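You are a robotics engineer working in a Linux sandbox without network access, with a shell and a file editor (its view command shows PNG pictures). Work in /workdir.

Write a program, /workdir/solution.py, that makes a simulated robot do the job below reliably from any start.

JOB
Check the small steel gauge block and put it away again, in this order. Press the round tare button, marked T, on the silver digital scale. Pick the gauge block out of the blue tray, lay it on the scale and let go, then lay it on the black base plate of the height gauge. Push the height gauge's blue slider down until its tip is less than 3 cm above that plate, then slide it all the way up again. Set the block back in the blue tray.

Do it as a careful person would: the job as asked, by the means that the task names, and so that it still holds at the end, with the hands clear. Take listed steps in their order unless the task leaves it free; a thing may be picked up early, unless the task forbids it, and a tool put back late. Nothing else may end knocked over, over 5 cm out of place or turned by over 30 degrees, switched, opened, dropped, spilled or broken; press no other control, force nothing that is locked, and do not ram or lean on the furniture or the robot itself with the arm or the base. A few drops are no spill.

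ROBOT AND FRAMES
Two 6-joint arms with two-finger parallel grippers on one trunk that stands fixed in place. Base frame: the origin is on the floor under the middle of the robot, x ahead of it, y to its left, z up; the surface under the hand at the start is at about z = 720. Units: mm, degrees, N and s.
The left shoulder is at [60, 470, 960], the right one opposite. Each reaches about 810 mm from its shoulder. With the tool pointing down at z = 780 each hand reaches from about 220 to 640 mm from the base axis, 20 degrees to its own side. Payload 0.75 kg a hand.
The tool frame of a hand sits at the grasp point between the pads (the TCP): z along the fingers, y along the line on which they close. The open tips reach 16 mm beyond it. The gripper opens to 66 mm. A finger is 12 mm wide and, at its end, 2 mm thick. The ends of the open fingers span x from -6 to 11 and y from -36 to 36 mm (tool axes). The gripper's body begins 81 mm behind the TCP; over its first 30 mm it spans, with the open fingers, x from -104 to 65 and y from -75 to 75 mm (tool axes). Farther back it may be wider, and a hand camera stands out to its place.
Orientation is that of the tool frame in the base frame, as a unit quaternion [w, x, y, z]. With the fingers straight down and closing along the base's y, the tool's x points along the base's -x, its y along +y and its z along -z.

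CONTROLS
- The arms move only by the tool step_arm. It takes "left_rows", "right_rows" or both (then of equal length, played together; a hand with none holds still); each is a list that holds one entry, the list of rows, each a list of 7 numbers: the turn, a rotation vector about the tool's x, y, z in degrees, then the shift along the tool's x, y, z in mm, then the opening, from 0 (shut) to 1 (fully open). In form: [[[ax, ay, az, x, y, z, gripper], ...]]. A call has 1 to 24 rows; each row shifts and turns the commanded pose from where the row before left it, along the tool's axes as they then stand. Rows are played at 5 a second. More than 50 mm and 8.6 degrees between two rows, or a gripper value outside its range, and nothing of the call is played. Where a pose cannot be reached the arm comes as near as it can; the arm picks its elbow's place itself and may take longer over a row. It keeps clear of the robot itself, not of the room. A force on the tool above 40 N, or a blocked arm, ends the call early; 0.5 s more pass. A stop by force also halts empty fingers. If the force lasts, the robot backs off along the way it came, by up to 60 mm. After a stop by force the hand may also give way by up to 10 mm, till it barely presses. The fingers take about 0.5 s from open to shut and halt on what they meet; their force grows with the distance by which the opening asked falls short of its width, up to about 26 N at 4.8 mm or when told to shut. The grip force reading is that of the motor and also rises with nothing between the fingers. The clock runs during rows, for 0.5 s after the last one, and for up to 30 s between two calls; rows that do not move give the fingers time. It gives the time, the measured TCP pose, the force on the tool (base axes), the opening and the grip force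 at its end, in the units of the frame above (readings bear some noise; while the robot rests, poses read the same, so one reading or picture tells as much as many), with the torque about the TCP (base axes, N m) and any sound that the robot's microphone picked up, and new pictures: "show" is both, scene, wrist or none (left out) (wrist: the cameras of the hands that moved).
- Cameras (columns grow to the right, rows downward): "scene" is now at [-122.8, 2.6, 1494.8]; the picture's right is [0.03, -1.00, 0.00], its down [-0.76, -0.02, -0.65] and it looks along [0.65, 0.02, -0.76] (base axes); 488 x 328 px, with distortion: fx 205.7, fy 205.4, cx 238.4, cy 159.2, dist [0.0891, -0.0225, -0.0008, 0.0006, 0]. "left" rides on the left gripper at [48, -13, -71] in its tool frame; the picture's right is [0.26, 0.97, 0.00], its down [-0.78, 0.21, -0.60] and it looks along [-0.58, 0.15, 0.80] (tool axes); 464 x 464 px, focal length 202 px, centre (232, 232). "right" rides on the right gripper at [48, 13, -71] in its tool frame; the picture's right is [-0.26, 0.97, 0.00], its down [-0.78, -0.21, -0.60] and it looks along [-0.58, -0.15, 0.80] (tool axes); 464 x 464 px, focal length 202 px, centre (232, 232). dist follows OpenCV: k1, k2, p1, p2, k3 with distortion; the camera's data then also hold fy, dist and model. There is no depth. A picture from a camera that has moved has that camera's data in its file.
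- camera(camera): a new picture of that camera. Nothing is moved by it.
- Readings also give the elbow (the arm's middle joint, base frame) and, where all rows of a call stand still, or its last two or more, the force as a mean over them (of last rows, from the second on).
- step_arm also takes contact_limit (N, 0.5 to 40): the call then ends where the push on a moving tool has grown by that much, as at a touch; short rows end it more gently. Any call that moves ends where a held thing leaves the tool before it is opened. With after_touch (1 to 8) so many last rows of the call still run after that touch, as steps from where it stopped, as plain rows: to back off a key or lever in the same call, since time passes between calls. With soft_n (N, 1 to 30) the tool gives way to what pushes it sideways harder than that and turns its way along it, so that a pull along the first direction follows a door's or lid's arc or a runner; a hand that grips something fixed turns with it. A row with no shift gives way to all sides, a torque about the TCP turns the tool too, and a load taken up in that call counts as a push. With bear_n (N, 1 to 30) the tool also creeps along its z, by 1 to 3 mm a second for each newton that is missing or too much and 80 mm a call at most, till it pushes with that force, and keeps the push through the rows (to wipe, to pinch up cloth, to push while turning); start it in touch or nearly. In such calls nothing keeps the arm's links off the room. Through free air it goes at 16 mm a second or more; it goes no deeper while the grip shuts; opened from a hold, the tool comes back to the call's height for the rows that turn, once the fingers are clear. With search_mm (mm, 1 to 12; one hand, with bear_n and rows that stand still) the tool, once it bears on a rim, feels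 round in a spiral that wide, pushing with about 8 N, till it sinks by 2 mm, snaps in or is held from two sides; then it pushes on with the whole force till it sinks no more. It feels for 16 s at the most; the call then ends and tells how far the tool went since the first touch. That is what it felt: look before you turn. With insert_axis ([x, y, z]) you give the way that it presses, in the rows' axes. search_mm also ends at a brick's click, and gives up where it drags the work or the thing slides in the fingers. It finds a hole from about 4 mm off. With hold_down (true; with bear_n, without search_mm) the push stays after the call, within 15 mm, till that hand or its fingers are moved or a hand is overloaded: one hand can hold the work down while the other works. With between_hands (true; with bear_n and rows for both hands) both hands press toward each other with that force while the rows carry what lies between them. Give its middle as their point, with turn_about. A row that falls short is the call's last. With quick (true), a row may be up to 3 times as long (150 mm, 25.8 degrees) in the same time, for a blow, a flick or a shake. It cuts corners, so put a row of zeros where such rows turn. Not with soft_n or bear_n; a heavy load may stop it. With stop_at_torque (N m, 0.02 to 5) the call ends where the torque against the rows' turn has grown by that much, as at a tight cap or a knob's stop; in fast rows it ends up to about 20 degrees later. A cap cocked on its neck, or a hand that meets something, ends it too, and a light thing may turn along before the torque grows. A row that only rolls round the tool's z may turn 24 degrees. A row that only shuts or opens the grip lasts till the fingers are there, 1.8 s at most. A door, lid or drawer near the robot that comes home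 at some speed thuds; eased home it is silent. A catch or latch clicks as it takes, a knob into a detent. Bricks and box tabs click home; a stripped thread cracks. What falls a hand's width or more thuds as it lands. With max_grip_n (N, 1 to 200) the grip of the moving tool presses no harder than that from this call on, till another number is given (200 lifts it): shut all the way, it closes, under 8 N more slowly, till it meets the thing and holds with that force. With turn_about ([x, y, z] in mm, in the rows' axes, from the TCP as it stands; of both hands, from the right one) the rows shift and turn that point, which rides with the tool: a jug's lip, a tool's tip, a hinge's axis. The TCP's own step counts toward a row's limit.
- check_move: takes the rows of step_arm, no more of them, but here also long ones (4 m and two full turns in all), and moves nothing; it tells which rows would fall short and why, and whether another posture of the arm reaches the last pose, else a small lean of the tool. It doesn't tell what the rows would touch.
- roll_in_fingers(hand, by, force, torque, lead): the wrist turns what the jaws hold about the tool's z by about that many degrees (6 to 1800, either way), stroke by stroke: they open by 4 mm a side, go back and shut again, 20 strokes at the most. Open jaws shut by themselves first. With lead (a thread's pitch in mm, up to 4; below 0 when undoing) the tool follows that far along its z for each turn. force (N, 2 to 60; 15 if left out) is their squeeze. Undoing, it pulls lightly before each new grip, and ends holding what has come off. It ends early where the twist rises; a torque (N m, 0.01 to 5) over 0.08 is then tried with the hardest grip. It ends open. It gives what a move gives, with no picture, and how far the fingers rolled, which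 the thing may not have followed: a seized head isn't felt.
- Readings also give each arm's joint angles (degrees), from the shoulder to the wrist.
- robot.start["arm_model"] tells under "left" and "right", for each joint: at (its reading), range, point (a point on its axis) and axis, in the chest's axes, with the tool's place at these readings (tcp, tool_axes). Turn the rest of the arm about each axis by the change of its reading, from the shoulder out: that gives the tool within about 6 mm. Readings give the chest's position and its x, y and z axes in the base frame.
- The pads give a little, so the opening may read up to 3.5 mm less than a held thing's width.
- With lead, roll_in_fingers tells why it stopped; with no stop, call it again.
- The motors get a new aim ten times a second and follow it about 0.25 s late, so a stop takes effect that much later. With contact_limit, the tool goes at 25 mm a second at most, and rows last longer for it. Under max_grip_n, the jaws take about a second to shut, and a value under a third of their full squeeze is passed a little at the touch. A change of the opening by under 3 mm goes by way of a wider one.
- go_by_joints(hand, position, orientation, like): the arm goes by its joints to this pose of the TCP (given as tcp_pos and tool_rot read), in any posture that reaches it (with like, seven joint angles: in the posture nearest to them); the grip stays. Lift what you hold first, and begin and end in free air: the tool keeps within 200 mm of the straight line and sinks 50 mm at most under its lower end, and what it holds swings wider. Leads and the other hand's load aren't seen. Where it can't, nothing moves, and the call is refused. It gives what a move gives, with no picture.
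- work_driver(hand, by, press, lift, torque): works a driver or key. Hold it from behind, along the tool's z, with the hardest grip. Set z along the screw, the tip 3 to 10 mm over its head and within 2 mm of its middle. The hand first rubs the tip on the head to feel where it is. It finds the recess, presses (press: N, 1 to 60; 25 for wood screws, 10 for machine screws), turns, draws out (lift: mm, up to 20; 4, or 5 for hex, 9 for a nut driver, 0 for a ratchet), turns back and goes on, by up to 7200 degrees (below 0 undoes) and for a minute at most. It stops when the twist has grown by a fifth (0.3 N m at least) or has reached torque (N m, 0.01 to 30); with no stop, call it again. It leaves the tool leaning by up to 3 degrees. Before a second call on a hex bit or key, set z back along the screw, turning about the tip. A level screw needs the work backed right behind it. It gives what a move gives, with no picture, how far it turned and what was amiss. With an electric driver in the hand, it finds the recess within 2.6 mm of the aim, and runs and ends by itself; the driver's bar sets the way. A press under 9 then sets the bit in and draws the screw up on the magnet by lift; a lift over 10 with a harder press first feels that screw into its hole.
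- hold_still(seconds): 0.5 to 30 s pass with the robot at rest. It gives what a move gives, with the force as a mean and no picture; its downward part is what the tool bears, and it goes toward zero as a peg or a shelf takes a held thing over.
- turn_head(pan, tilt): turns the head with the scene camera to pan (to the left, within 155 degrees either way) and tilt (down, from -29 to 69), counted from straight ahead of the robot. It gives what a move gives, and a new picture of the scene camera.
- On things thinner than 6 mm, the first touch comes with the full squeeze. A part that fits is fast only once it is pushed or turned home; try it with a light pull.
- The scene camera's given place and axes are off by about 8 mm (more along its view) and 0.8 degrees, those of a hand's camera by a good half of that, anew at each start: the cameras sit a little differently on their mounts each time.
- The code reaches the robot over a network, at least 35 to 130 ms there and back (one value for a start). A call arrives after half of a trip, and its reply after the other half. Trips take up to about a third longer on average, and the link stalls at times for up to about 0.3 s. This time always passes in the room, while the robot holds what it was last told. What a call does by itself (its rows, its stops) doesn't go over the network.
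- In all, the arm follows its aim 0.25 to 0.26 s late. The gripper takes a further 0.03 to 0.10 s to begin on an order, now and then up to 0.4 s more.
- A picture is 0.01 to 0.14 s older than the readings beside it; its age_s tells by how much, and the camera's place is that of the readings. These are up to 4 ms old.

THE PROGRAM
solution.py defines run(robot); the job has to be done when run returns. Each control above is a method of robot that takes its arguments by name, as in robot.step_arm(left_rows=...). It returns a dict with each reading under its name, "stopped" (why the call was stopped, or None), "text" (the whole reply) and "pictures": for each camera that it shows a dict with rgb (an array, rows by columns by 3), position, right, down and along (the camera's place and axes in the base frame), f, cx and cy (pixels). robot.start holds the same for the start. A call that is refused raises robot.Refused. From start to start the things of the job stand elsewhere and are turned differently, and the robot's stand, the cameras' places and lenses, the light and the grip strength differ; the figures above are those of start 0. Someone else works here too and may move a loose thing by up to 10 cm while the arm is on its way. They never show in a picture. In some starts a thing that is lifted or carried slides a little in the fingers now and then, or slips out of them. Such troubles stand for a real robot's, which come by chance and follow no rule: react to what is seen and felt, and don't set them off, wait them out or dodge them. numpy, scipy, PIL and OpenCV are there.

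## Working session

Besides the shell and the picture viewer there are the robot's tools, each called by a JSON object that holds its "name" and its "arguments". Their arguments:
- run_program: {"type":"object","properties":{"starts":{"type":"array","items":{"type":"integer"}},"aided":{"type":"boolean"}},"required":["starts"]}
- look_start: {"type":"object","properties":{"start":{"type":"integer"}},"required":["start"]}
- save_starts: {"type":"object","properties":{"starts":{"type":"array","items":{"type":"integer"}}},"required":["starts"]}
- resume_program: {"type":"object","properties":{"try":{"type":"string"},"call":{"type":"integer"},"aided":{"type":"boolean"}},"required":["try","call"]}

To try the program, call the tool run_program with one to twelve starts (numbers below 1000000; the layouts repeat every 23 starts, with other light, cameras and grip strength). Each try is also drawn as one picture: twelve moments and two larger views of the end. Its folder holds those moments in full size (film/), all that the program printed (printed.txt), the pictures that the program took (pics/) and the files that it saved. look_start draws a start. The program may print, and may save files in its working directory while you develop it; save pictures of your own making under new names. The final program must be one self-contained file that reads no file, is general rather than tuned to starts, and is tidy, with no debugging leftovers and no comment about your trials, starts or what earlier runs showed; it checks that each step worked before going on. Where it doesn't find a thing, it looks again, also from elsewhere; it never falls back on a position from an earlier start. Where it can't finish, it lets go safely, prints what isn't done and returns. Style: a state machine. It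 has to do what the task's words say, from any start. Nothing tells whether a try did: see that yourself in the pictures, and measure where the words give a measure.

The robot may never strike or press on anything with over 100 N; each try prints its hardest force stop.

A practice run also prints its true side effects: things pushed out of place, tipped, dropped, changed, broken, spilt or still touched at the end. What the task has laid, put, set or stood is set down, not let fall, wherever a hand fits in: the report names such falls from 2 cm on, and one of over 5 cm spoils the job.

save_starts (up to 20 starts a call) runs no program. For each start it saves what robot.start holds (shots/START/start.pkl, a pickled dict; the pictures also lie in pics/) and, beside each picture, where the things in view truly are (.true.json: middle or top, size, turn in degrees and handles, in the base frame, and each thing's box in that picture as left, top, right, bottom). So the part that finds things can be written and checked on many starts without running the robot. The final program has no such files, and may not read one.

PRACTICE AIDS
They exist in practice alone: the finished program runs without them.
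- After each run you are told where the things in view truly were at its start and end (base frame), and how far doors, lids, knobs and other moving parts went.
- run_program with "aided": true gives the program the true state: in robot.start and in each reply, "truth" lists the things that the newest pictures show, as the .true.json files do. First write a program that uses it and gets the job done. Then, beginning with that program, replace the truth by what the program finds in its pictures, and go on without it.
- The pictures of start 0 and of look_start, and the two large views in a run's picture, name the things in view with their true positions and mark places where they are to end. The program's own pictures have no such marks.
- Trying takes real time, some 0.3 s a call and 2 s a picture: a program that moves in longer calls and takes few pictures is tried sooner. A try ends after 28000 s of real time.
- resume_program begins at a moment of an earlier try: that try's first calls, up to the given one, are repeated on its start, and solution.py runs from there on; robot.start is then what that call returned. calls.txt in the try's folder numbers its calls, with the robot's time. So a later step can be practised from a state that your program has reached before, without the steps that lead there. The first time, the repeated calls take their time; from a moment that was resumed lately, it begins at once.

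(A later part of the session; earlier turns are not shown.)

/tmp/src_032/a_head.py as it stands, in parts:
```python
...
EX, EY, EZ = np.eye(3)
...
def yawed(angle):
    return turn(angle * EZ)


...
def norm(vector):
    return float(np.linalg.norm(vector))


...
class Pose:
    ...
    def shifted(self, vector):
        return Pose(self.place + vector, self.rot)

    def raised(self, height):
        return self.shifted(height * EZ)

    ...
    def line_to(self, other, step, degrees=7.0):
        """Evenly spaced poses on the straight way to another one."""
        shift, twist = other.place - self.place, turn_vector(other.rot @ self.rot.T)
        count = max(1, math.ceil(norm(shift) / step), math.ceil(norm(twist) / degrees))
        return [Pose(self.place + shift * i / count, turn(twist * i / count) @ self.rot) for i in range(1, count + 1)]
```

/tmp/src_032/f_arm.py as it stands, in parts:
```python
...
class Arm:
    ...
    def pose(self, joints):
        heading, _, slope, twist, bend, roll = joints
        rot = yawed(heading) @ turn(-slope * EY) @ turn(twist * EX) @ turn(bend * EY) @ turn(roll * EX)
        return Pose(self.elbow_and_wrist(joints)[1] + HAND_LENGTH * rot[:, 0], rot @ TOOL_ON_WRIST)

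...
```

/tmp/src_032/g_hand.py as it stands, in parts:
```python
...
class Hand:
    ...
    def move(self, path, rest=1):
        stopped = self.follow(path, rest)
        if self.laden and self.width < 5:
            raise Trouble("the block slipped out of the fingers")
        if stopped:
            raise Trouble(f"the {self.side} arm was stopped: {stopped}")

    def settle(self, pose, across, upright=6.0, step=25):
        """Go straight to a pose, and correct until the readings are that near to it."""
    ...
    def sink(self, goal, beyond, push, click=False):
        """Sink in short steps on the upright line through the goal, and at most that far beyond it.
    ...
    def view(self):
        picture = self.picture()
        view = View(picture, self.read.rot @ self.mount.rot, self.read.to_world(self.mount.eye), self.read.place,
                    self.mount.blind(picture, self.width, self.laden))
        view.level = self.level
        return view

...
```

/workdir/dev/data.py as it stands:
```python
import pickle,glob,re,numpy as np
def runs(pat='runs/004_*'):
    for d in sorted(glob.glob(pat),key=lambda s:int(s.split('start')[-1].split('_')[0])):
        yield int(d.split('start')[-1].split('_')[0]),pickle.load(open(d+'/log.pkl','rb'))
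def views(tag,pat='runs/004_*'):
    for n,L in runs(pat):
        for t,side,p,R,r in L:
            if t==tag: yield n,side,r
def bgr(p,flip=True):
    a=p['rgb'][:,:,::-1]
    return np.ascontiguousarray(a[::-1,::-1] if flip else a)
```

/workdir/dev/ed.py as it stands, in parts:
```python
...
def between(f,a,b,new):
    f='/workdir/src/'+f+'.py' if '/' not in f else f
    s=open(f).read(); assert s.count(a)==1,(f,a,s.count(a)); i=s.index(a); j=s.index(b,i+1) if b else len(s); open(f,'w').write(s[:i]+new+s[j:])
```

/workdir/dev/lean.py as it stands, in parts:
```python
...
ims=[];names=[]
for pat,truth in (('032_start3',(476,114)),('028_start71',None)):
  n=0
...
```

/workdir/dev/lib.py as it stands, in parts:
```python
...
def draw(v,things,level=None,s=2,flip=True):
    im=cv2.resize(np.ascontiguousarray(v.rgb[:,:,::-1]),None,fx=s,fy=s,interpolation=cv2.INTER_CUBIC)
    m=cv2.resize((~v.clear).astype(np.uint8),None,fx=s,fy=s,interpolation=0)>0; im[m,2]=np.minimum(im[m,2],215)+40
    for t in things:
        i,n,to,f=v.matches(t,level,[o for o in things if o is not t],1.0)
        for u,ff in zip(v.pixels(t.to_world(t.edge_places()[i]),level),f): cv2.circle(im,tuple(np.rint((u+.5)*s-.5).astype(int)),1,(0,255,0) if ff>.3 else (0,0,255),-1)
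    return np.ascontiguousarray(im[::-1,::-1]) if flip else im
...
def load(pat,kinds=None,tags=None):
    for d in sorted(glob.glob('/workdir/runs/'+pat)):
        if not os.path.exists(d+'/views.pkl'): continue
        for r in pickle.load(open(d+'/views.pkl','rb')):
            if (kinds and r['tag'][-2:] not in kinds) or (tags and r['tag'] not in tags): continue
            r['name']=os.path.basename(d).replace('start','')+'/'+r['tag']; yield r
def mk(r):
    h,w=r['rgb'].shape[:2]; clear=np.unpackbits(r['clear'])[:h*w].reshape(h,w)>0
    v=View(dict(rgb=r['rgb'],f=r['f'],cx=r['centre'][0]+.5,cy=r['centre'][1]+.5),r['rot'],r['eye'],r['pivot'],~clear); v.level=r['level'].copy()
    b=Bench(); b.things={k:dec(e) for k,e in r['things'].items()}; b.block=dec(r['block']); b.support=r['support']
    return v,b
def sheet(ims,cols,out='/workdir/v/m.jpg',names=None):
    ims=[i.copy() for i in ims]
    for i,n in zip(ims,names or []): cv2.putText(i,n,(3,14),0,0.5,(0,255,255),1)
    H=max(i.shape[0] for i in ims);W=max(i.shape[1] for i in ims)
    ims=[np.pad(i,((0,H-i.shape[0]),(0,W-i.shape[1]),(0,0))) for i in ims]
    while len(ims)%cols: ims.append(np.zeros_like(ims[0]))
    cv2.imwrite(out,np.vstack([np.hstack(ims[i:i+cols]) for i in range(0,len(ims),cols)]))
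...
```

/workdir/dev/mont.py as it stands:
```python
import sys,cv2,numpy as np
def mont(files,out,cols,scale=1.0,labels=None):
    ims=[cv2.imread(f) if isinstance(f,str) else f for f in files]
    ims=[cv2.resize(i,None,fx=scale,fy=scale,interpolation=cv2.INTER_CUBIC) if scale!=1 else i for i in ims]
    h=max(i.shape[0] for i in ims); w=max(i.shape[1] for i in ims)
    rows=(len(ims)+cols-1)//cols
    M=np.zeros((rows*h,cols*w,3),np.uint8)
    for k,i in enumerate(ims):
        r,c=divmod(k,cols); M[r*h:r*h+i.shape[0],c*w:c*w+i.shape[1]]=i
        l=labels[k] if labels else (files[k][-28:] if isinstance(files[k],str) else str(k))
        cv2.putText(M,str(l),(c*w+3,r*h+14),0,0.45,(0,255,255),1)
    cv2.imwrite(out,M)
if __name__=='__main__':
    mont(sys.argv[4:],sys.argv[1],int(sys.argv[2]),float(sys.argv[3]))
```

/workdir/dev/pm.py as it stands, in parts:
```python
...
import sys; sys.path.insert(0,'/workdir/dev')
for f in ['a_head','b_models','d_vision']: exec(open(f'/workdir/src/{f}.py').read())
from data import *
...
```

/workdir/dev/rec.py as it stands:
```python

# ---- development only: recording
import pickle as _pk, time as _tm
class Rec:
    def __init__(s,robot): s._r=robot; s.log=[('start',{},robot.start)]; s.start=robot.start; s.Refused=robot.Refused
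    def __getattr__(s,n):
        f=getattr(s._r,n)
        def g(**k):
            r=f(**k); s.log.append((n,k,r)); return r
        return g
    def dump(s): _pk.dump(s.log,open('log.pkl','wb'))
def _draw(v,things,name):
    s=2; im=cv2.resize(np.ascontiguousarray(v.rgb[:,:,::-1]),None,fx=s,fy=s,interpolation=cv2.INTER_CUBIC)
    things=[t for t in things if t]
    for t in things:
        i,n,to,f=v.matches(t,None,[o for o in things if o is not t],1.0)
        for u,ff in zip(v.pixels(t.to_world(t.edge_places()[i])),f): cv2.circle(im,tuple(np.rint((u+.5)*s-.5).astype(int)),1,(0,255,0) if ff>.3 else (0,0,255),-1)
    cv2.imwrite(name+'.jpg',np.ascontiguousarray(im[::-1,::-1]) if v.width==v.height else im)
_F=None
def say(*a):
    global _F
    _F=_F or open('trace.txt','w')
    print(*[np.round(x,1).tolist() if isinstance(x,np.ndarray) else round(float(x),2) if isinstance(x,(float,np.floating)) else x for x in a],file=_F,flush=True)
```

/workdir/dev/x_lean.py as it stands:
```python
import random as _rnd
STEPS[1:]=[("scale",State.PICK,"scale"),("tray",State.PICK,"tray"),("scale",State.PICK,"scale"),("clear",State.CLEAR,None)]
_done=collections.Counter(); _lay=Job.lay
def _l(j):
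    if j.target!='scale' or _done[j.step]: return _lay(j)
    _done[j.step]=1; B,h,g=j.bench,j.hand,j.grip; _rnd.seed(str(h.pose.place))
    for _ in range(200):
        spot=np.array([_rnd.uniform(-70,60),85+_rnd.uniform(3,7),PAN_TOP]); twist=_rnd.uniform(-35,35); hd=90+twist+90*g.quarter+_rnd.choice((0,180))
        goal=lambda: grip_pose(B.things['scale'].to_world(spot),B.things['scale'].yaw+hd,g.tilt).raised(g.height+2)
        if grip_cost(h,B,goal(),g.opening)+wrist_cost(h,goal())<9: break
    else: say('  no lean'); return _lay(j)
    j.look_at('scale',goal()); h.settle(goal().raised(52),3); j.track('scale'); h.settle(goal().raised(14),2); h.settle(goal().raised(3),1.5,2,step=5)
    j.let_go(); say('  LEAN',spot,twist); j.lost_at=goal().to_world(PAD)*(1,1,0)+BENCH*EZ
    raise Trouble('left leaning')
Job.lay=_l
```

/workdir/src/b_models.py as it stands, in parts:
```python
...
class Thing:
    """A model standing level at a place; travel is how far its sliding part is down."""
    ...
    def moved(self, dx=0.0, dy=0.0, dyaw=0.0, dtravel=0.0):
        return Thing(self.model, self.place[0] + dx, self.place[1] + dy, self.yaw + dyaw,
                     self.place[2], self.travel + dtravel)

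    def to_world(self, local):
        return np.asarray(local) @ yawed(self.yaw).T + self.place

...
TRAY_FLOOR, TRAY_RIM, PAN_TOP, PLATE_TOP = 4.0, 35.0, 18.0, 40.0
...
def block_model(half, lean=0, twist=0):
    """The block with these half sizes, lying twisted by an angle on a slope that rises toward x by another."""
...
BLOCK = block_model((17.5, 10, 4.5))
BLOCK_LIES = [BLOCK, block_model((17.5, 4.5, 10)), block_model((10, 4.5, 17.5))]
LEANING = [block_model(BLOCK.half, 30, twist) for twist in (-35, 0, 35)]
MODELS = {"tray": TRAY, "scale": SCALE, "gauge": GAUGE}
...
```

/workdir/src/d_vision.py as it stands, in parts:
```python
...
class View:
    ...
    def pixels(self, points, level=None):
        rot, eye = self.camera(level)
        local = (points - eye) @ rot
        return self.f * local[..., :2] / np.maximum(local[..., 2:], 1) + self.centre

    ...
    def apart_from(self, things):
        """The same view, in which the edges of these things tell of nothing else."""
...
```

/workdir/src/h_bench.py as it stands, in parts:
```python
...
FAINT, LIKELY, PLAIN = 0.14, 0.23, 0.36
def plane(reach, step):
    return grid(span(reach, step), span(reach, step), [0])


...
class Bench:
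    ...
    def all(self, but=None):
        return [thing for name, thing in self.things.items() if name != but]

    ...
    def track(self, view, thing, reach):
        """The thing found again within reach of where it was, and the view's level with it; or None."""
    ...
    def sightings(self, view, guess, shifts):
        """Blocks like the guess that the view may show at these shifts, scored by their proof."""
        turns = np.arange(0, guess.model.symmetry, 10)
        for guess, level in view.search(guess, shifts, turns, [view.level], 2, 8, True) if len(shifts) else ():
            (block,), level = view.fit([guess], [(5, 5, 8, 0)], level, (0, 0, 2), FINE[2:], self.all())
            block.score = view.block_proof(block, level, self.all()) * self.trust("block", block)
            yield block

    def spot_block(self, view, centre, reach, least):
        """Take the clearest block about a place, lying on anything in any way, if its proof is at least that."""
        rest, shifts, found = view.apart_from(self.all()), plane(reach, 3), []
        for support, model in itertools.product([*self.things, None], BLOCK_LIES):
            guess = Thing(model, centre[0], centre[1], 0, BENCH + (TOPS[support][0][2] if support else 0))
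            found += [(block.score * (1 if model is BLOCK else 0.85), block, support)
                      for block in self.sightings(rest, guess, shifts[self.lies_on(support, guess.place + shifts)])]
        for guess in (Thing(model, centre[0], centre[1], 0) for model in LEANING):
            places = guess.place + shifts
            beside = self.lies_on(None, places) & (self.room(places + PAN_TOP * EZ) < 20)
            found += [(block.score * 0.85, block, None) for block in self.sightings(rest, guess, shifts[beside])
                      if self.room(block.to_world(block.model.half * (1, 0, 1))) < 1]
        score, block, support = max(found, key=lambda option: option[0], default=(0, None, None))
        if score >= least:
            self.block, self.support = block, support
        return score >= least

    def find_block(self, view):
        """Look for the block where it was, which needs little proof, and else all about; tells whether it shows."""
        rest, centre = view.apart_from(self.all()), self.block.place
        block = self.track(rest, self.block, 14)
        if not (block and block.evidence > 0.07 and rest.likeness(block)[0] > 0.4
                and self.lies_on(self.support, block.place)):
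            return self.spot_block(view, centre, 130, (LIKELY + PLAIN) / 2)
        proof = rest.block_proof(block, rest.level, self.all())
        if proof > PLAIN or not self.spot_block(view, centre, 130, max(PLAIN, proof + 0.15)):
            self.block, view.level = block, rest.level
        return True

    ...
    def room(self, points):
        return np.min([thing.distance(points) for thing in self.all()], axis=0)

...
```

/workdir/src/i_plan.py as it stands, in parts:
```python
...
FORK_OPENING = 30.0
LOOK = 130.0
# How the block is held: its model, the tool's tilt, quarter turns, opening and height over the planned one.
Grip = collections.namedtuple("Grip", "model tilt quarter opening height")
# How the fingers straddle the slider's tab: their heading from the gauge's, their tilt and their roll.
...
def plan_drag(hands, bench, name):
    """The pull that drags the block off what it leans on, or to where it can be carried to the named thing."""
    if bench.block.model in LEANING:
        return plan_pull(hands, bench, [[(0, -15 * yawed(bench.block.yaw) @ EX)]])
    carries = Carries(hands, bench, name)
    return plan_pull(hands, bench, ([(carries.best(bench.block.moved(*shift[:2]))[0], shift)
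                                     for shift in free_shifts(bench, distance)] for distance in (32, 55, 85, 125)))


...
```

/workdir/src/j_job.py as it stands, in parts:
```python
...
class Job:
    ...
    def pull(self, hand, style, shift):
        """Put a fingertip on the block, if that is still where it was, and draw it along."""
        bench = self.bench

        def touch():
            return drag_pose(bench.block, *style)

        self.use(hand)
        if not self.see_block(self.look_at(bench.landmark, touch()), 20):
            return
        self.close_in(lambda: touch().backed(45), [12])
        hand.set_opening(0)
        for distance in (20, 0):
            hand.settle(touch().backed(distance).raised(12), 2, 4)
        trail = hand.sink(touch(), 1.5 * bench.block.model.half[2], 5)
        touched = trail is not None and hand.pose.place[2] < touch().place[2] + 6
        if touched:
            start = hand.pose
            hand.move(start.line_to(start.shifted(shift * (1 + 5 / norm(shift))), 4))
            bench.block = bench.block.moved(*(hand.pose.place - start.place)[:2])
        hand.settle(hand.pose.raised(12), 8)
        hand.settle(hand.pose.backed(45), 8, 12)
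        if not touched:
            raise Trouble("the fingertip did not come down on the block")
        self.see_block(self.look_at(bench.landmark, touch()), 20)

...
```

View /workdir/v/m.jpg

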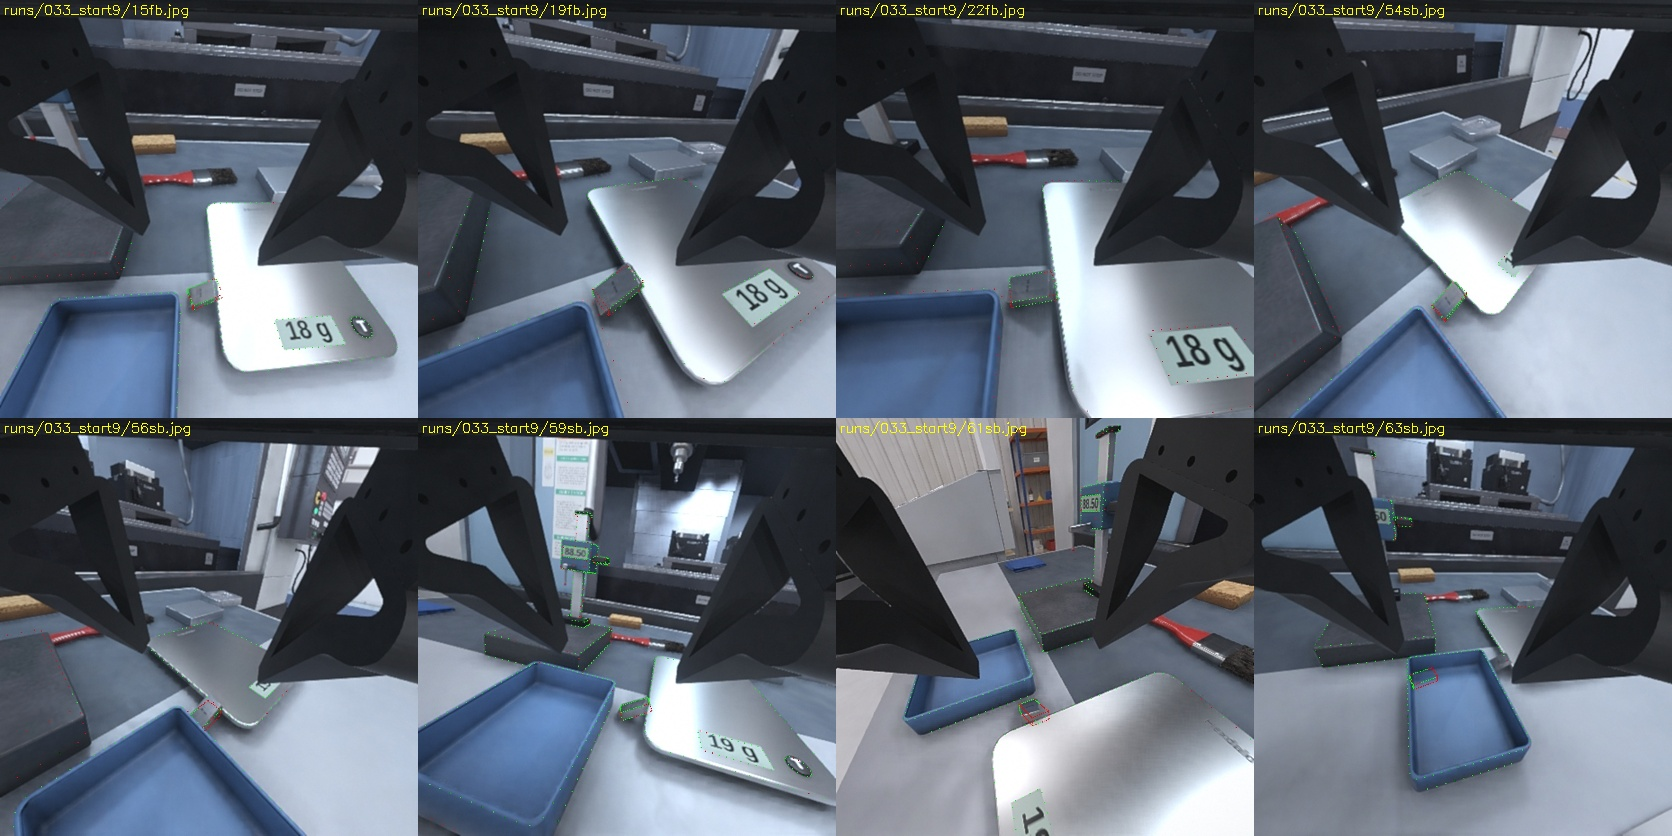

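```bash
cd /workdir; cat > dev/lean3.py <<'E'
from lib import *
ims=[];names=[]
M={(a,b):block_model((17.5,10,4.5),a,b) for a in (30,38) for b in (-35,-18,0,18,35)}; M[0,0]=BLOCK
for tags,truth in ((['13sb','15fb','16fb','19fb'],(435,5)),(['54sb','56sb','59sb','61sb','71sb'],(407,5))):
  for r in load('033_start9',tags=tags):
    v,B=mk(r); rest=v.apart_from(B.all()); out=[]
    for k,m in M.items():
        for b in B.sightings(rest,Thing(m,*truth,0),plane(21,3)): out.append((b.score,k,b))
    out.sort(key=lambda o:-o[0])
    print(r['name'],[(k,round(float(s),2),round(b.yaw),round(float(B.room(b.to_world(b.model.half*(1,0,1)))))) for s,k,b in out[:5]],flush=True)
    b=out[0][2]; im=draw(v,[b],s=3,flip=False); u=np.clip((v.pixels(b.place+10*EZ)*3).astype(int),130,464*3-130); ims.append(np.ascontiguousarray(im[u[1]-130:u[1]+130,u[0]-130:u[0]+130][::-1,::-1])); names.append(r['name']+' %s'%(out[0][1],))
sheet(ims,5,names=names)
E
cd dev; python lean3.py
```

```text
033_9/13sb [((30, -18), 0.5, 290, -4), ((30, -18), 0.46, 291, -4), ((30, -35), 0.4, 312, -1), ((38, -18), 0.4, 289, -2), ((0, 0), 0.39, 100, 12)]
033_9/15fb [((38, 18), 0.34, 255, -2), ((38, 0), 0.33, 270, -2), ((38, 0), 0.32, 270, -2), ((30, 35), 0.3, 68, 14), ((30, 18), 0.26, 257, -4)]
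033_9/16fb [((38, 0), 0.44, 270, -2), ((38, 0), 0.43, 270, -2), ((30, 0), 0.31, 274, -4), ((0, 0), 0.28, 109, 6), ((38, 35), 0.23, 84, 10)]
033_9/19fb [((30, 0), 0.39, 273, -5), ((38, 18), 0.35, 255, -2), ((38, 0), 0.34, 269, -3), ((30, -35), 0.32, 306, -2), ((30, -35), 0.32, 318, 2)]
033_9/54sb [((30, 0), 0.31, 269, -2), ((30, -18), 0.31, 290, -3), ((30, -18), 0.31, 284, -3), ((30, 18), 0.3, 248, -3), ((38, 35), 0.29, 219, 4)]
033_9/56sb [((30, 0), 0.2, 269, -4), ((30, 35), 0.18, 69, 10), ((38, 0), 0.17, 266, -2), ((30, 35), 0.17, 69, 11), ((38, 0), 0.16, 266, -2)]
033_9/59sb [((38, 18), 0.29, 254, -2), ((38, 18), 0.28, 252, -2), ((38, 18), 0.28, 252, -2), ((38, 0), 0.27, 259, 0), ((38, 0), 0.26, 259, 0)]
033_9/61sb [((30, -18), 0.32, 108, 8), ((30, -18), 0.3, 107, 8), ((30, -35), 0.29, 125, 6), ((30, -35), 0.28, 129, 4), ((38, 18), 0.28, 68, 1)]
033_9/71sb [((38, 0), 0.12, 279, 11), ((38, -18), 0.11, 301, 9), ((0, 0), 0.11, 101, 0), ((30, -18), 0.1, 299, 14), ((38, -18), 0.1, 300, 18)]
```

View /workdir/v/m.jpg

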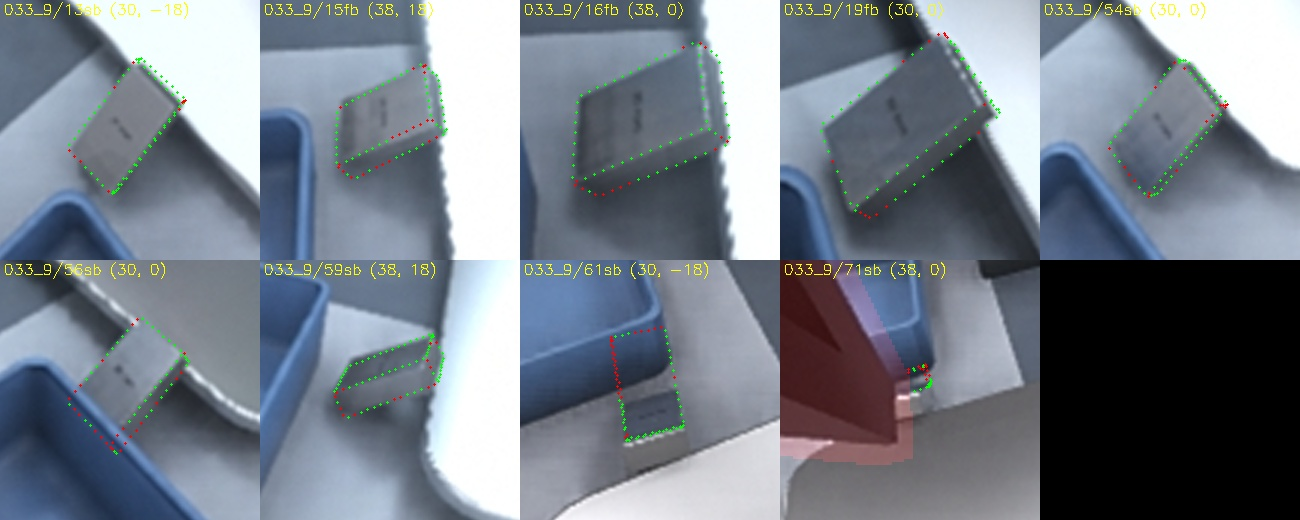

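```bash
cd /workdir; python - <<'E'
import sys; sys.path.insert(0,'dev'); from ed import *
sub('b_models','BLOCK.half, 30, twist) for twist in (-35, 0, 35)','BLOCK.half, 34, twist) for twist in (-36, -18, 0, 18, 36)')
sub('h_bench','found += [(block.score * 0.85, block, None) for','found += [(block.score, block, None) for')
sub('h_bench','''        rest, centre = view.apart_from(self.all()), self.block.place
        block = self.track(rest, self.block, 14)
''','''        rest, centre = view.apart_from(self.all()), self.block.place
        if self.block.model in LEANING:
            return self.spot_block(view, centre, 40, LIKELY)
        block = self.track(rest, self.block, 14)
''')
sub('i_plan','[[(0, -15 * yawed(bench.block.yaw) @ EX)]]','[[(0, -NUDGE * yawed(bench.block.yaw) @ EX)]]')
sub('i_plan','''LOOK = 130.0
''','''LOOK = 130.0
NUDGE = 10.0
''')
between('j_job','''        trail = hand.sink(touch(), 1.5''','''        hand.settle(hand.pose.raised(12), 8)''','''        trail = hand.sink(touch(), 1.5 * bench.block.model.half[2], 5)
        start, height = hand.pose, hand.pose.place[2] - touch().place[2]
        touched = trail is not None and height < PAN_TOP
        # Met high, the block is propped on something; met low, it has gone flat under the finger.
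        if touched and height > -10:
            length = 5 + (norm(shift) if height < 6 else NUDGE)
            hand.move(start.line_to(start.shifted(shift * length / norm(shift)), 4))
            bench.block = bench.block.moved(*(hand.pose.place - start.place)[:2])
''')
E
cat > dev/lean4.py <<'E'
from lib import *
k=int(sys.argv[1]); A=BLOCK_LIES+LEANING
sets=[('lean','033_start9',['13sb','15fb','16fb','18fb','19fb','54sb','56sb','59sb']),('lean','032_start3',['30sb','32fb','34sb','37sb']),('lean','028_start71',['11sb','13sb','15fb','20sb']),
 ('lean','033_start3',['16sb','18sb','20fb','21fb']),('lean','033_start15',['13sb','15sb','17fb','18fb']),('lean','033_start2',['13sb','15sb','17fb','18fb']),
 ('flat','033_start3',['23fb','25fb','26fb','28fb','30fb','31fb','33fb','35fb','38fb','40fb','43sb']),('flat','033_start15',['20fb','22fb','23fb','27sb','29sb','64fb','66fb']),('flat','033_start2',['20fb','22fb','24fb','53fb','55fb'])]
for kind,pat,tags in sets[k::2]:
    out=[]
    for r in load(pat,tags=tags):
        if r['block'] and r['block'][0] not in (0,1,2): r['block']=(3,*r['block'][1:])
        v,B=mk(r); c=np.array(r['result'][1:4]) if r['result'] else B.block.place if B.block else np.array(r['args'][0]); t=time.process_time()
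        B.spot_block(v,c,40,0); out.append('%s:%d/%.2f'%(r['tag'],A.index(B.block.model),B.block.score))
    print(kind,pat,*out,'%.1fs'%(time.process_time()-t),flush=True)
E
cd dev; (python lean4.py 0 > /tmp/r0.txt &  python lean4.py 1 > /tmp/r1.txt; wait); cat /tmp/r0.txt /tmp/r1.txt
```

```text
lean 033_start9 13sb:3/0.40 15fb:5/0.32 16fb:5/0.36 18fb:3/0.36 19fb:5/0.40 54sb:4/0.29 56sb:5/0.16 59sb:6/0.25 5.0s
lean 028_start71 11sb:3/0.35 13sb:3/0.29 15fb:3/0.27 20sb:4/0.29 4.8s
lean 033_start15 13sb:4/0.33 15sb:5/0.41 17fb:0/0.27 18fb:5/0.44 4.6s
flat 033_start3 23fb:0/0.25 25fb:0/0.37 26fb:0/0.38 28fb:0/0.41 30fb:2/0.20 31fb:0/0.34 33fb:6/0.21 35fb:0/0.31 38fb:0/0.40 40fb:0/0.24 43sb:0/0.44 4.2s
flat 033_start2 20fb:0/0.25 22fb:0/0.42 24fb:0/0.41 53fb:0/0.43 55fb:0/0.39 4.4s
lean 032_start3 30sb:3/0.56 32fb:4/0.38 34sb:3/0.39 37sb:4/0.41 4.3s
lean 033_start3 16sb:0/0.23 18sb:6/0.39 20fb:0/0.35 21fb:5/0.41 4.6s
lean 033_start2 13sb:4/0.35 15sb:4/0.32 17fb:0/0.31 18fb:4/0.29 5.0s
flat 033_start15 20fb:0/0.30 22fb:2/0.23 23fb:0/0.30 27sb:6/0.22 29sb:0/0.48 64fb:0/0.38 66fb:0/0.40 5.3s
```

```bash
cd /workdir; cat src/*.py dev/rec.py dev/dbg.py dev/x_lean.py > solution.py; python -c "exec(open('solution.py').read())"
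```

```text
(no output)
```

{"name": "run_program", "arguments": {"starts": [3,9,2,15,19,11,21,0]}}

```text
start 3: the program ran to its end; ended at 436 s after 215 calls; force stops 0; side effects: none; picture: runs/034_start3/film.png
truly, at the start (base frame, mm): digital scale tare button middle [384.0, -40.0, 739.0], slid to -0.0 (shut 0.0, open 2.0); gauge block middle [350.0, 195.0, 728.0], turned -90.0 degrees; digital scale pan top [488.0, 15.0, 738.0], turned -90.0 degrees; height gauge plate top [518.0, 295.0, 760.0], turned -90.0 degrees; gauge slider middle [605.0, 292.0, 908.0], slid to 1.5 (shut 0.0, open 90.0); parts tray top [350.0, 195.0, 724.0], turned 0.0 degrees; digital scale middle [470.0, 15.0, 729.0], turned -90.0 degrees; parts tray middle [350.0, 195.0, 737.0], turned 0.0 degrees
truly, at the end (base frame, mm): digital scale tare button middle [384.0, -40.0, 739.0], slid to -0.0 (shut 0.0, open 2.0); gauge block middle [464.0, 39.0, 742.0], turned -138.0 degrees; digital scale pan top [488.0, 15.0, 738.0], turned -90.0 degrees; height gauge plate top [518.0, 295.0, 760.0], turned -90.0 degrees; gauge slider middle [605.0, 292.0, 908.0], slid to 1.5 (shut 0.0, open 90.0); parts tray top [350.0, 195.0, 724.0], turned 0.0 degrees
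truly, parts that move: digital scale tare button slides from 0 (shut) to 2 (open) mm: -0 at the start, -0 to -0 on the way, -0 at the end; gauge slider slides from 0 (shut) to 90 (open) mm: 1.5 at the start, 1.5 to 1.5 on the way, 1.5 at the end
Could not pick up the block: the block slipped out of the fingers.
Could not lay the block down: left leaning.
Could not lay the block down: the block slipped out of the fingers.
Could not lay the block down: the block slipped out of the fingers.
The job is done.

start 9: the program ran to its end; ended at 424 s after 206 calls; force stops 0; side effects: none; picture: runs/034_start9/film.png
truly, at the start (base frame, mm): digital scale tare button middle [384.0, -149.0, 739.0], slid to -0.0 (shut 0.0, open 2.0); gauge block middle [350.0, 86.0, 728.0], turned -90.0 degrees; digital scale pan top [488.0, -94.0, 738.0], turned -90.0 degrees; height gauge plate top [518.0, 186.0, 760.0], turned -90.0 degrees; gauge slider middle [605.0, 183.0, 908.0], slid to 1.5 (shut 0.0, open 90.0); parts tray top [350.0, 86.0, 724.0], turned 0.0 degrees; parts tray middle [350.0, 86.0, 737.0], turned 0.0 degrees; digital scale middle [470.0, -94.0, 729.0], turned -90.0 degrees; height gauge middle [545.0, 186.0, 858.0], turned -90.0 degrees
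truly, at the end (base frame, mm): digital scale tare button middle [384.0, -152.0, 739.0], slid to -0.0 (shut 0.0, open 2.0); gauge block middle [444.0, -51.0, 742.0], turned 36.0 degrees; digital scale pan top [487.0, -95.0, 738.0], turned -89.0 degrees; height gauge plate top [518.0, 186.0, 760.0], turned -90.0 degrees; gauge slider middle [605.0, 183.0, 908.0], slid to 1.5 (shut 0.0, open 90.0); parts tray top [350.0, 86.0, 724.0], turned 0.0 degrees
truly, parts that move: digital scale tare button slides from 0 (shut) to 2 (open) mm: -0 at the start, -0 to -0 on the way, -0 at the end; gauge slider slides from 0 (shut) to 90 (open) mm: 1.5 at the start, 1.5 to 1.5 on the way, 1.5 at the end
Could not lay the block down: left leaning.
Could not lay the block down: left leaning.
The job is done.

start 2: the program ran to its end; ended at 1964 s after 496 calls; force stops 0; side effects: none; picture: runs/034_start2/film.png
truly, at the start (base frame, mm): digital scale tare button middle [450.0, -35.0, 739.0], slid to -0.0 (shut 0.0, open 2.0); gauge block middle [416.0, 200.0, 728.0], turned -90.0 degrees; digital scale pan top [554.0, 20.0, 738.0], turned -90.0 degrees; height gauge plate top [584.0, 300.0, 760.0], turned -90.0 degrees; gauge slider middle [671.0, 297.0, 908.0], slid to 1.5 (shut 0.0, open 90.0); parts tray top [416.0, 200.0, 724.0], turned 0.0 degrees; digital scale middle [536.0, 20.0, 729.0], turned -90.0 degrees; parts tray middle [416.0, 200.0, 737.0], turned 0.0 degrees
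truly, at the end (base frame, mm): digital scale tare button middle [450.0, -35.0, 739.0], slid to -0.0 (shut 0.0, open 2.0); gauge block middle [479.0, 119.0, 734.0], turned 0.0 degrees; digital scale pan top [554.0, 20.0, 738.0], turned -90.0 degrees; height gauge plate top [584.0, 300.0, 760.0], turned -90.0 degrees; gauge slider middle [671.0, 297.0, 908.0], slid to 1.5 (shut 0.0, open 90.0); parts tray top [415.0, 199.0, 724.0], turned 0.0 degrees
truly, parts that move: digital scale tare button slides from 0 (shut) to 2 (open) mm: -0 at the start, -0 to -0 on the way, -0 at the end; gauge slider slides from 0 (shut) to 90 (open) mm: 1.5 at the start, 1.5 to 1.5 on the way, 1.5 at the end
Could not lay the block down: left leaning.
Could not pick up the block: the block has moved.
Could not lay the block down: left leaning.
Could not pick up the block: the block did not show.
Could not pick up the block: the block did not show.
Could not pick up the block: the block did not show.
Could not pick up the block: the block did not show.
Could not pick up the block: the block did not show.
Could not pick up the block: the block did not show.
Could not pick up the block: the block did not show.
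Could not pick up the block: the block did not show.
Could not drag the block to where it can be picked up: no hand can get at the block.
Not done: scale; clear.

start 15: the program ran to its end; ended at 375 s after 117 calls; force stops 0; side effects: none; picture: runs/034_start15/film.png
truly, at the start (base frame, mm): digital scale tare button middle [384.0, -34.0, 739.0], slid to -0.0 (shut 0.0, open 2.0); gauge block middle [350.0, 201.0, 728.0], turned -90.0 degrees; digital scale pan top [488.0, 21.0, 738.0], turned -90.0 degrees; height gauge plate top [518.0, 301.0, 760.0], turned -90.0 degrees; gauge slider middle [605.0, 298.0, 908.0], slid to 1.5 (shut 0.0, open 90.0); parts tray top [350.0, 201.0, 724.0], turned 0.0 degrees; digital scale middle [470.0, 21.0, 729.0], turned -90.0 degrees; parts tray middle [350.0, 201.0, 737.0], turned 0.0 degrees
truly, at the end (base frame, mm): digital scale tare button middle [384.0, -34.0, 739.0], slid to -0.0 (shut 0.0, open 2.0); gauge block middle [483.0, 182.0, 724.0], turned 179.0 degrees; digital scale pan top [488.0, 21.0, 738.0], turned -90.0 degrees; height gauge plate top [518.0, 301.0, 760.0], turned -90.0 degrees; gauge slider middle [605.0, 298.0, 908.0], slid to 1.5 (shut 0.0, open 90.0); parts tray top [350.0, 201.0, 724.0], turned 0.0 degrees; wiping cloth middle [555.0, 530.0, 730.0], turned -87.0 degrees
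truly, parts that move: digital scale tare button slides from 0 (shut) to 2 (open) mm: -0 at the start, -0 to -0 on the way, -0 at the end; gauge slider slides from 0 (shut) to 90 (open) mm: 1.5 at the start, 1.5 to 1.5 on the way, 1.5 at the end
Could not lay the block down: left leaning.
Could not drag the block to where it can be picked up: the block was not where it had been.
Could not pick up the block: the block has moved.
Could not drag the block to where it can be picked up: the block has moved.
Not done: scale; tray; scale; clear.

start 19: the program ran to its end; ended at 470 s after 239 calls; force stops 0; side effects: none; picture: runs/034_start19/film.png
truly, at the start (base frame, mm): digital scale tare button middle [384.0, 35.0, 739.0], slid to -0.0 (shut 0.0, open 2.0); gauge block middle [350.0, 270.0, 728.0], turned -90.0 degrees; digital scale pan top [488.0, 90.0, 738.0], turned -90.0 degrees; height gauge plate top [518.0, 370.0, 760.0], turned -90.0 degrees; gauge slider middle [605.0, 367.0, 908.0], slid to 1.5 (shut 0.0, open 90.0); parts tray top [350.0, 270.0, 724.0], turned 0.0 degrees
truly, at the end (base frame, mm): digital scale tare button middle [384.0, 35.0, 739.0], slid to -0.0 (shut 0.0, open 2.0); gauge block middle [482.0, 95.0, 742.0], turned 47.0 degrees; digital scale pan top [488.0, 90.0, 738.0], turned -90.0 degrees; height gauge plate top [518.0, 370.0, 760.0], turned -90.0 degrees; gauge slider middle [605.0, 367.0, 908.0], slid to 1.5 (shut 0.0, open 90.0); parts tray top [350.0, 270.0, 724.0], turned 0.0 degrees; parts tray middle [350.0, 270.0, 737.0], turned 0.0 degrees; height gauge middle [545.0, 370.0, 858.0], turned -90.0 degrees
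truly, parts that move: digital scale tare button slides from 0 (shut) to 2 (open) mm: -0 at the start, -0 to -0 on the way, -0 at the end; gauge slider slides from 0 (shut) to 90 (open) mm: 1.5 at the start, 1.5 to 1.5 on the way, 1.5 at the end
Could not lay the block down: left leaning.
Could not lay the block down: left leaning.
The job is done.

start 11: the program ran to its end; ended at 428 s after 237 calls; force stops 0; side effects: none; picture: runs/034_start11/film.png
truly, at the start (base frame, mm): digital scale tare button middle [434.0, -33.0, 739.0], slid to -0.0 (shut 0.0, open 2.0); gauge block middle [400.0, 202.0, 728.0], turned -90.0 degrees; digital scale pan top [538.0, 22.0, 738.0], turned -90.0 degrees; height gauge plate top [568.0, 302.0, 760.0], turned -90.0 degrees; gauge slider middle [655.0, 299.0, 908.0], slid to 1.5 (shut 0.0, open 90.0); parts tray top [400.0, 202.0, 724.0], turned 0.0 degrees; parts tray middle [400.0, 202.0, 737.0], turned 0.0 degrees; digital scale middle [520.0, 22.0, 729.0], turned -90.0 degrees
truly, at the end (base frame, mm): digital scale tare button middle [434.0, -33.0, 739.0], slid to -0.0 (shut 0.0, open 2.0); gauge block middle [517.0, 18.0, 742.0], turned -136.0 degrees; digital scale pan top [538.0, 22.0, 738.0], turned -90.0 degrees; height gauge plate top [568.0, 302.0, 760.0], turned -90.0 degrees; gauge slider middle [655.0, 299.0, 908.0], slid to 1.5 (shut 0.0, open 90.0); parts tray top [400.0, 202.0, 724.0], turned 0.0 degrees; milled part middle [356.0, 873.0, 1007.0], turned -90.0 degrees; milled part middle [236.0, 873.0, 976.0], turned -90.0 degrees
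truly, parts that move: digital scale tare button slides from 0 (shut) to 2 (open) mm: -0 at the start, -0 to -0 on the way, -0 at the end; gauge slider slides from 0 (shut) to 90 (open) mm: 1.5 at the start, 1.5 to 1.5 on the way, 1.5 at the end
Could not lay the block down: left leaning.
Could not lay the block down: left leaning.
The job is done.

start 21: the program ran to its end; ended at 1046 s after 295 calls; force stops 0; side effects: none; picture: runs/034_start21/film.png
truly, at the start (base frame, mm): digital scale tare button middle [375.0, -35.0, 739.0], slid to -0.0 (shut 0.0, open 2.0); gauge block middle [341.0, 200.0, 728.0], turned -90.0 degrees; digital scale pan top [479.0, 20.0, 738.0], turned -90.0 degrees; height gauge plate top [509.0, 300.0, 760.0], turned -90.0 degrees; gauge slider middle [596.0, 297.0, 908.0], slid to 1.5 (shut 0.0, open 90.0); parts tray top [341.0, 200.0, 724.0], turned 0.0 degrees; digital scale middle [461.0, 20.0, 729.0], turned -90.0 degrees; parts tray middle [341.0, 200.0, 737.0], turned 0.0 degrees
truly, at the end (base frame, mm): digital scale tare button middle [375.0, -35.0, 739.0], slid to -0.0 (shut 0.0, open 2.0); gauge block middle [476.0, 43.0, 742.0], turned -52.0 degrees; digital scale pan top [479.0, 20.0, 738.0], turned -90.0 degrees; height gauge plate top [509.0, 300.0, 760.0], turned -90.0 degrees; gauge slider middle [596.0, 297.0, 908.0], slid to 1.5 (shut 0.0, open 90.0); parts tray top [338.0, 211.0, 724.0], turned 1.0 degrees; wiping cloth middle [505.0, 580.0, 730.0], turned -87.0 degrees
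truly, parts that move: digital scale tare button slides from 0 (shut) to 2 (open) mm: -0 at the start, -0 to -0 on the way, -0 at the end; gauge slider slides from 0 (shut) to 90 (open) mm: 1.5 at the start, 1.5 to 1.5 on the way, 1.5 at the end
Could not drag the block to where it can be picked up: no hand can get at the block.
Could not drag the block to where it can be picked up: no hand can get at the block.
Could not drag the block to where it can be picked up: no hand can get at the block.
Could not drag the block to where it can be picked up: no hand can get at the block.
Could not drag the block to where it can be picked up: no hand can get at the block.
Could not drag the block to where it can be picked up: no hand can get at the block.
Could not drag the block to where it can be picked up: no hand can get at the block.
Could not drag the block to where it can be picked up: no hand can get at the block.
Could not lay the block down: no hand can get at scale.
Could not lay the block down: no hand can get at scale.
Could not lay the block down: left leaning.
The job is done.

start 0: the program ran to its end; ended at 726 s after 406 calls; force stops 0; side effects: none; picture: runs/034_start0/film.png
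truly, at the start (base frame, mm): digital scale tare button middle [432.0, -85.0, 739.0], slid to -0.0 (shut 0.0, open 2.0); gauge block middle [398.0, 150.0, 728.0], turned -90.0 degrees; digital scale pan top [536.0, -30.0, 738.0], turned -90.0 degrees; height gauge plate top [566.0, 250.0, 760.0], turned -90.0 degrees; gauge slider middle [653.0, 247.0, 908.0], slid to 1.5 (shut 0.0, open 90.0); parts tray top [398.0, 150.0, 724.0], turned 0.0 degrees; parts tray middle [398.0, 150.0, 737.0], turned 0.0 degrees; height gauge middle [593.0, 250.0, 858.0], turned -90.0 degrees; digital scale middle [518.0, -30.0, 729.0], turned -90.0 degrees
truly, at the end (base frame, mm): digital scale tare button middle [432.0, -85.0, 739.0], slid to -0.0 (shut 0.0, open 2.0); gauge block middle [569.0, 69.0, 734.0], turned -180.0 degrees; digital scale pan top [536.0, -30.0, 738.0], turned -90.0 degrees; height gauge plate top [566.0, 250.0, 760.0], turned -90.0 degrees; gauge slider middle [653.0, 247.0, 908.0], slid to 1.5 (shut 0.0, open 90.0); parts tray top [398.0, 150.0, 724.0], turned 0.0 degrees
truly, parts that move: digital scale tare button slides from 0 (shut) to 2 (open) mm: -0 at the start, -0 to -0 on the way, -0 at the end; gauge slider slides from 0 (shut) to 90 (open) mm: 1.5 at the start, 1.5 to 1.5 on the way, 1.5 at the end
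Could not lay the block down: left leaning.
Could not lay the block down: left leaning.
Not done: scale; clear.
```

```bash
cd /workdir; python dev/sum.py 034 | cut -c1-620; for s in 15 0 21; do echo == $s; grep -v "^   #" runs/034_start$s/trace.txt | egrep "LEAN|plan_pull|sink|!!|[sf]b OK|carry" | cut -c1-100 | awk -v s=$s '(s==15&&NR>5&&NR<45)||(s==21&&NR<30)' ; done
```

```text
034_start0 726s |find |pick |seek s-1n |pick |seek |drag s-7 |pick s-1n |lay s+1 |check |pick s+1n |lay s-2 |check |pick s-1n |pick |seek |drag s-11 53fb.39 |pick |drag 56fb.39 58fb.4 s-7 61fb.38 |pick |drag 64fb.4 66fb.43 s-12 69fb.43 |pick |drag 72fb.4 74fb.41 s-9 |pick |drag 80fb.44 s-10 85fb.38 |pick |drag 88fb.38 90fb.43 s-11 93fb.41 |pick |drag 96fb.41 98fb.41 s-7 |pick |drag 104fb.43 s-10 |pick |drag 112fb.44 s-7
034_start2 1964s |find 03ov.44 |pick |seek s+0n |pick |seek |drag 16fb.42 18fb.44 s-9 21fb.43 |pick |drag |pick |drag s-3 |pick s-1n |lay s-1 |check |pick 41fb.36 !!the block has moved!! |pick s-1n |lay s-1 |check |pick s-0n F35 |pick |seek 59sbX 62sb.27 64sbX 66sb.16 68sbX 70sbL2.19 72sbX 74sb.18 76sbX 78sb.17 79svX 81sbX 83sb.22 85sbX 87sbX !!the block did not show!! !!the block did not show!! |pick |seek 89sbX 92sbX 94sbX 96sbL2.19 98sbX 100sb.23 102sbX 104sbX 106sb.18 108sbX 110sbL2.16 111svX 112sbX !!the block did not show!! !!the block did not show!! |pick |seek 114sbX 117sb.22 119sbX 121sbX 123sbX 125sbX 1
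034_start3 436s |find |pick |seek s-1n !!the block slipped out of the fingers!! |pick |seek s+0n |pick |seek s+0n |lay !!the block slipped out of the fingers!! |pick |seek s-3n |lay s+1 |check |pick s+1n |lay s-1 |check |pick s-2n |pick |seek |drag s-1 |pick s-2n |lay s+1 |check |clear
034_start9 424s |find |pick |seek s-1n |pick |seek s-2n |lay s+2 |check |pick s+1n F35 |lay s+4 |check |pick s+0n |pick |seek |drag s-21 |pick s-2n |lay s+0 |check |clear
034_start11 428s |find |pick |seek s-1n |pick |seek |drag s-20 |pick s-0n |lay s+3 |check |pick s-2n |lay s+1 |check |pick s+0n |pick |seek |drag s-20 |pick s-2n |lay s+1 |check |clear
034_start15 375s |find |pick |seek s+1n |pick |seek |drag |pick |drag 18fbX !!the block was not where it had been!! |pick |seek |drag |pick |drag F34 25fb.35 26fb.35 s+3 29fb.32 |pick !!the block has moved!! |pick |drag |pick |drag 39fb.38 40fb.39 s+10 43fb.33 |pick |drag |pick |drag 48fb.43 !!the block has moved!!
034_start19 470s |find |pick |seek s-0n |pick |seek |drag s-8 |pick s+1n |lay s+1 |check |pick s-1n |lay 35tr.41 s-4 |check |pick s-1n |pick |seek 47sb.25 48svX 49sbX 52sbL2.49 54fbL2.69 55fbL2.73 56fbL2.71 s-3n |lay s+1 |check 60fbL2.72 |tip 62fbL2.73 63fbL2.72 s+1 65fbL2.41 |check 67fbL2.38 |tip |check |clear
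034_start21 1046s |find |pick |seek |drag !!no hand can get at the block!! |pick |seek |drag !!no hand can get at the block!! |pick |seek |drag !!no hand can get at the block!! |pick |seek |drag !!no hand can get at the block!! |pick |seek |drag !!no hand can get at the block!! |pick |seek |drag !!no hand can get at the block!! |pick |seek 23sb.26 25sb.24 |drag !!no hand can get at the block!! |pick |seek 27sb.24 29sbX 32sb.2 |drag !!no hand can get at the block!! |pick |seek 36sbX 39sbX 41sb.23 s+0n |lay !!no hand can get at scale!! |lay 49ov.39 !!no hand can get at scale!! |lay s+1 |check |pick 56fb.42 s-1n |la
== 15
  sink None miss [-1.6, -0.0, 0.8]
  LEAN [41.0, 89.0, 18.0] 20.79
  13sb OK 4 0.38 0.61 [502.4, 120.0, 720.0] 297.58 0.0 lv [2.1, -1.6, 0.4] None 12.8s
  carry inf None None None None
  plan_pull left (np.float64(-40.0), 3, 0) [-4.6, 8.9, 0.0] 2.2s
  15sb OK 0 0.58 0.69 [503.9, 117.8, 720.0] 101.25 0.0 lv [1.8, -1.2, 0.5] None 3.3s
  16fb OK 0 0.58 0.69 [503.9, 117.8, 720.0] 101.25 0.0 lv [1.8, -1.2, 0.5] None 3.4s
  carry inf None None None None
  plan_pull left (np.float64(100.0), 3, 0) [-30.8, 8.6, 0.0] 6.6s
!! the block was not where it had been
  20sb OK 3 0.47 0.6 [507.2, 129.0, 720.0] 326.85 0.0 lv [3.5, -2.8, -0.1] None 13.4s
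  carry inf None None None None
  plan_pull left (np.float64(-40.0), 3, 0) [-8.4, 5.5, 0.0] 2.1s
  22sb OK 0 0.54 0.68 [504.6, 116.4, 720.0] 103.18 0.0 lv [1.8, -1.3, 0.4] None 3.3s
  23fb OK 0 0.54 0.68 [504.6, 116.4, 720.0] 103.18 0.0 lv [1.8, -1.3, 0.4] None 3.3s
  carry inf None None None None
  plan_pull left (np.float64(100.0), 3, 0) [-30.8, 8.6, 0.0] 5.5s
  25fb OK 0 0.35 0.75 [499.6, 128.1, 720.0] 96.31 0.0 lv [2.0, -0.5, 0.7] None 9.6s
  26fb OK 0 0.35 0.75 [502.9, 128.8, 720.0] 96.2 0.0 lv [2.0, -0.5, 0.6] None 9.7s
  sink 7.75 miss [0.8, 0.9, 2.6]
  28sb OK 0 0.32 0.56 [503.4, 123.1, 720.0] 96.52 0.0 lv [2.1, -0.6, 1.5] None 9.1s
  29fb OK 0 0.32 0.56 [503.4, 123.1, 720.0] 96.52 0.0 lv [2.1, -0.6, 1.5] None 9.3s
  carry 3.43 left 14 2 44.0
  31fb OK 0 0.66 0.68 [506.2, 117.4, 720.0] 98.78 0.0 lv [2.1, -2.1, -2.4] None 0.3s
  32fb OK 0 0.63 0.61 [503.9, 117.2, 720.0] 98.42 0.0 lv [2.1, -2.0, -3.5] None 0.4s
  33sb OK 4 0.58 0.39 [504.2, 121.0, 720.0] 298.43 0.0 lv [2.1, -2.0, -3.5] None 8.0s
  34fb OK 4 0.58 0.39 [504.2, 121.0, 720.0] 298.43 0.0 lv [2.1, -2.0, -3.5] None 8.4s
!! the block has moved
  carry inf None None None None
  plan_pull left (np.float64(-40.0), 3, 0) [-4.8, 8.8, 0.0] 2.0s
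  36sb OK 0 0.53 0.68 [502.7, 118.2, 720.0] 100.72 0.0 lv [1.9, -1.2, 0.4] None 3.1s
  37fb OK 0 0.53 0.68 [502.7, 118.2, 720.0] 100.72 0.0 lv [1.9, -1.2, 0.4] None 3.2s
  carry inf None None None None
  plan_pull left (np.float64(0.0), 14, 0) [-25.2, 19.8, 0.0] 6.4s
  39fb OK 0 0.38 0.58 [506.2, 122.1, 720.0] 112.75 0.0 lv [2.9, -1.4, 2.5] None 8.9s
  40fb OK 0 0.39 0.57 [506.2, 123.4, 720.0] 115.91 0.0 lv [3.0, -1.4, 1.7] None 8.5s
  sink 14.01 miss [4.5, -0.6, 10.1]
  42sb OK 5 0.33 0.61 [499.6, 125.0, 720.0] 280.85 0.0 lv [2.7, -0.6, 2.1] None 8.4s
  43fb OK 5 0.33 0.61 [499.6, 125.0, 720.0] 280.85 0.0 lv [2.7, -0.6, 2.1] None 8.6s
== 0
== 21
  05sb OK 0 0.64 0.75 [339.4, 189.1, 724.0] 5.43 0.0 lv [0.4, -2.2, -2.0] tray 12.2s
  carry inf None None None None
!! no hand can get at the block
  07sb OK 0 0.52 0.75 [324.5, 200.6, 724.0] 2.85 0.0 lv [4.0, -0.3, 7.9] tray 12.5s
  carry inf None None None None
!! no hand can get at the block
  09sb OK 0 0.4 0.75 [333.5, 209.7, 724.0] 4.87 0.0 lv [3.4, -2.9, 5.6] tray 12.1s
  carry inf None None None None
!! no hand can get at the block
  11sb OK 0 0.33 0.75 [356.2, 203.8, 724.0] 185.06 0.0 lv [1.6, -0.3, -1.7] tray 12.2s
  13sb OK 0 0.35 0.75 [328.8, 196.8, 724.0] 5.21 0.0 lv [4.0, -0.5, 7.1] tray 0.8s
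  carry inf None None None None
!! no hand can get at the block
  15sb OK 0 0.32 0.75 [340.3, 201.8, 724.0] 185.71 0.0 lv [4.6, 0.1, -1.2] tray 11.0s
  17sb OK 0 0.4 0.75 [355.3, 218.0, 724.0] 7.78 0.0 lv [0.6, -2.1, 2.1] tray 1.1s
  carry inf None None None None
!! no hand can get at the block
  19sb OK 0 0.33 0.75 [361.5, 202.8, 724.0] 181.09 0.0 lv [1.2, -0.3, 0.4] tray 11.3s
  21sb OK 0 0.3 0.75 [329.0, 209.8, 724.0] 4.07 0.0 lv [3.7, -2.3, 10.9] tray 0.9s
  carry inf None None None None
!! no hand can get at the block
  23sb OK 0 0.26 0.75 [345.4, 202.5, 724.0] 4.34 0.0 lv [3.6, -1.9, 0.8] tray 13.6s
  25sb OK 0 0.24 0.75 [329.8, 200.0, 724.0] 180.5 0.0 lv [3.7, -0.9, 9.2] tray 1.0s
  carry inf None None None None
!! no hand can get at the block
  27sb OK 0 0.24 0.75 [321.2, 205.0, 724.0] 2.69 0.0 lv [4.1, 0.6, 8.8] tray 13.5s
  32sb OK 0 0.2 0.75 [327.8, 210.6, 724.0] 4.59 0.0 lv [3.3, -2.3, 9.2] tray 4.5s
  34sb OK 0 0.33 0.75 [354.6, 219.7, 724.0] 10.12 0.0 lv [0.5, -1.7, 4.0] tray 1.0s
  carry inf None None None None
```

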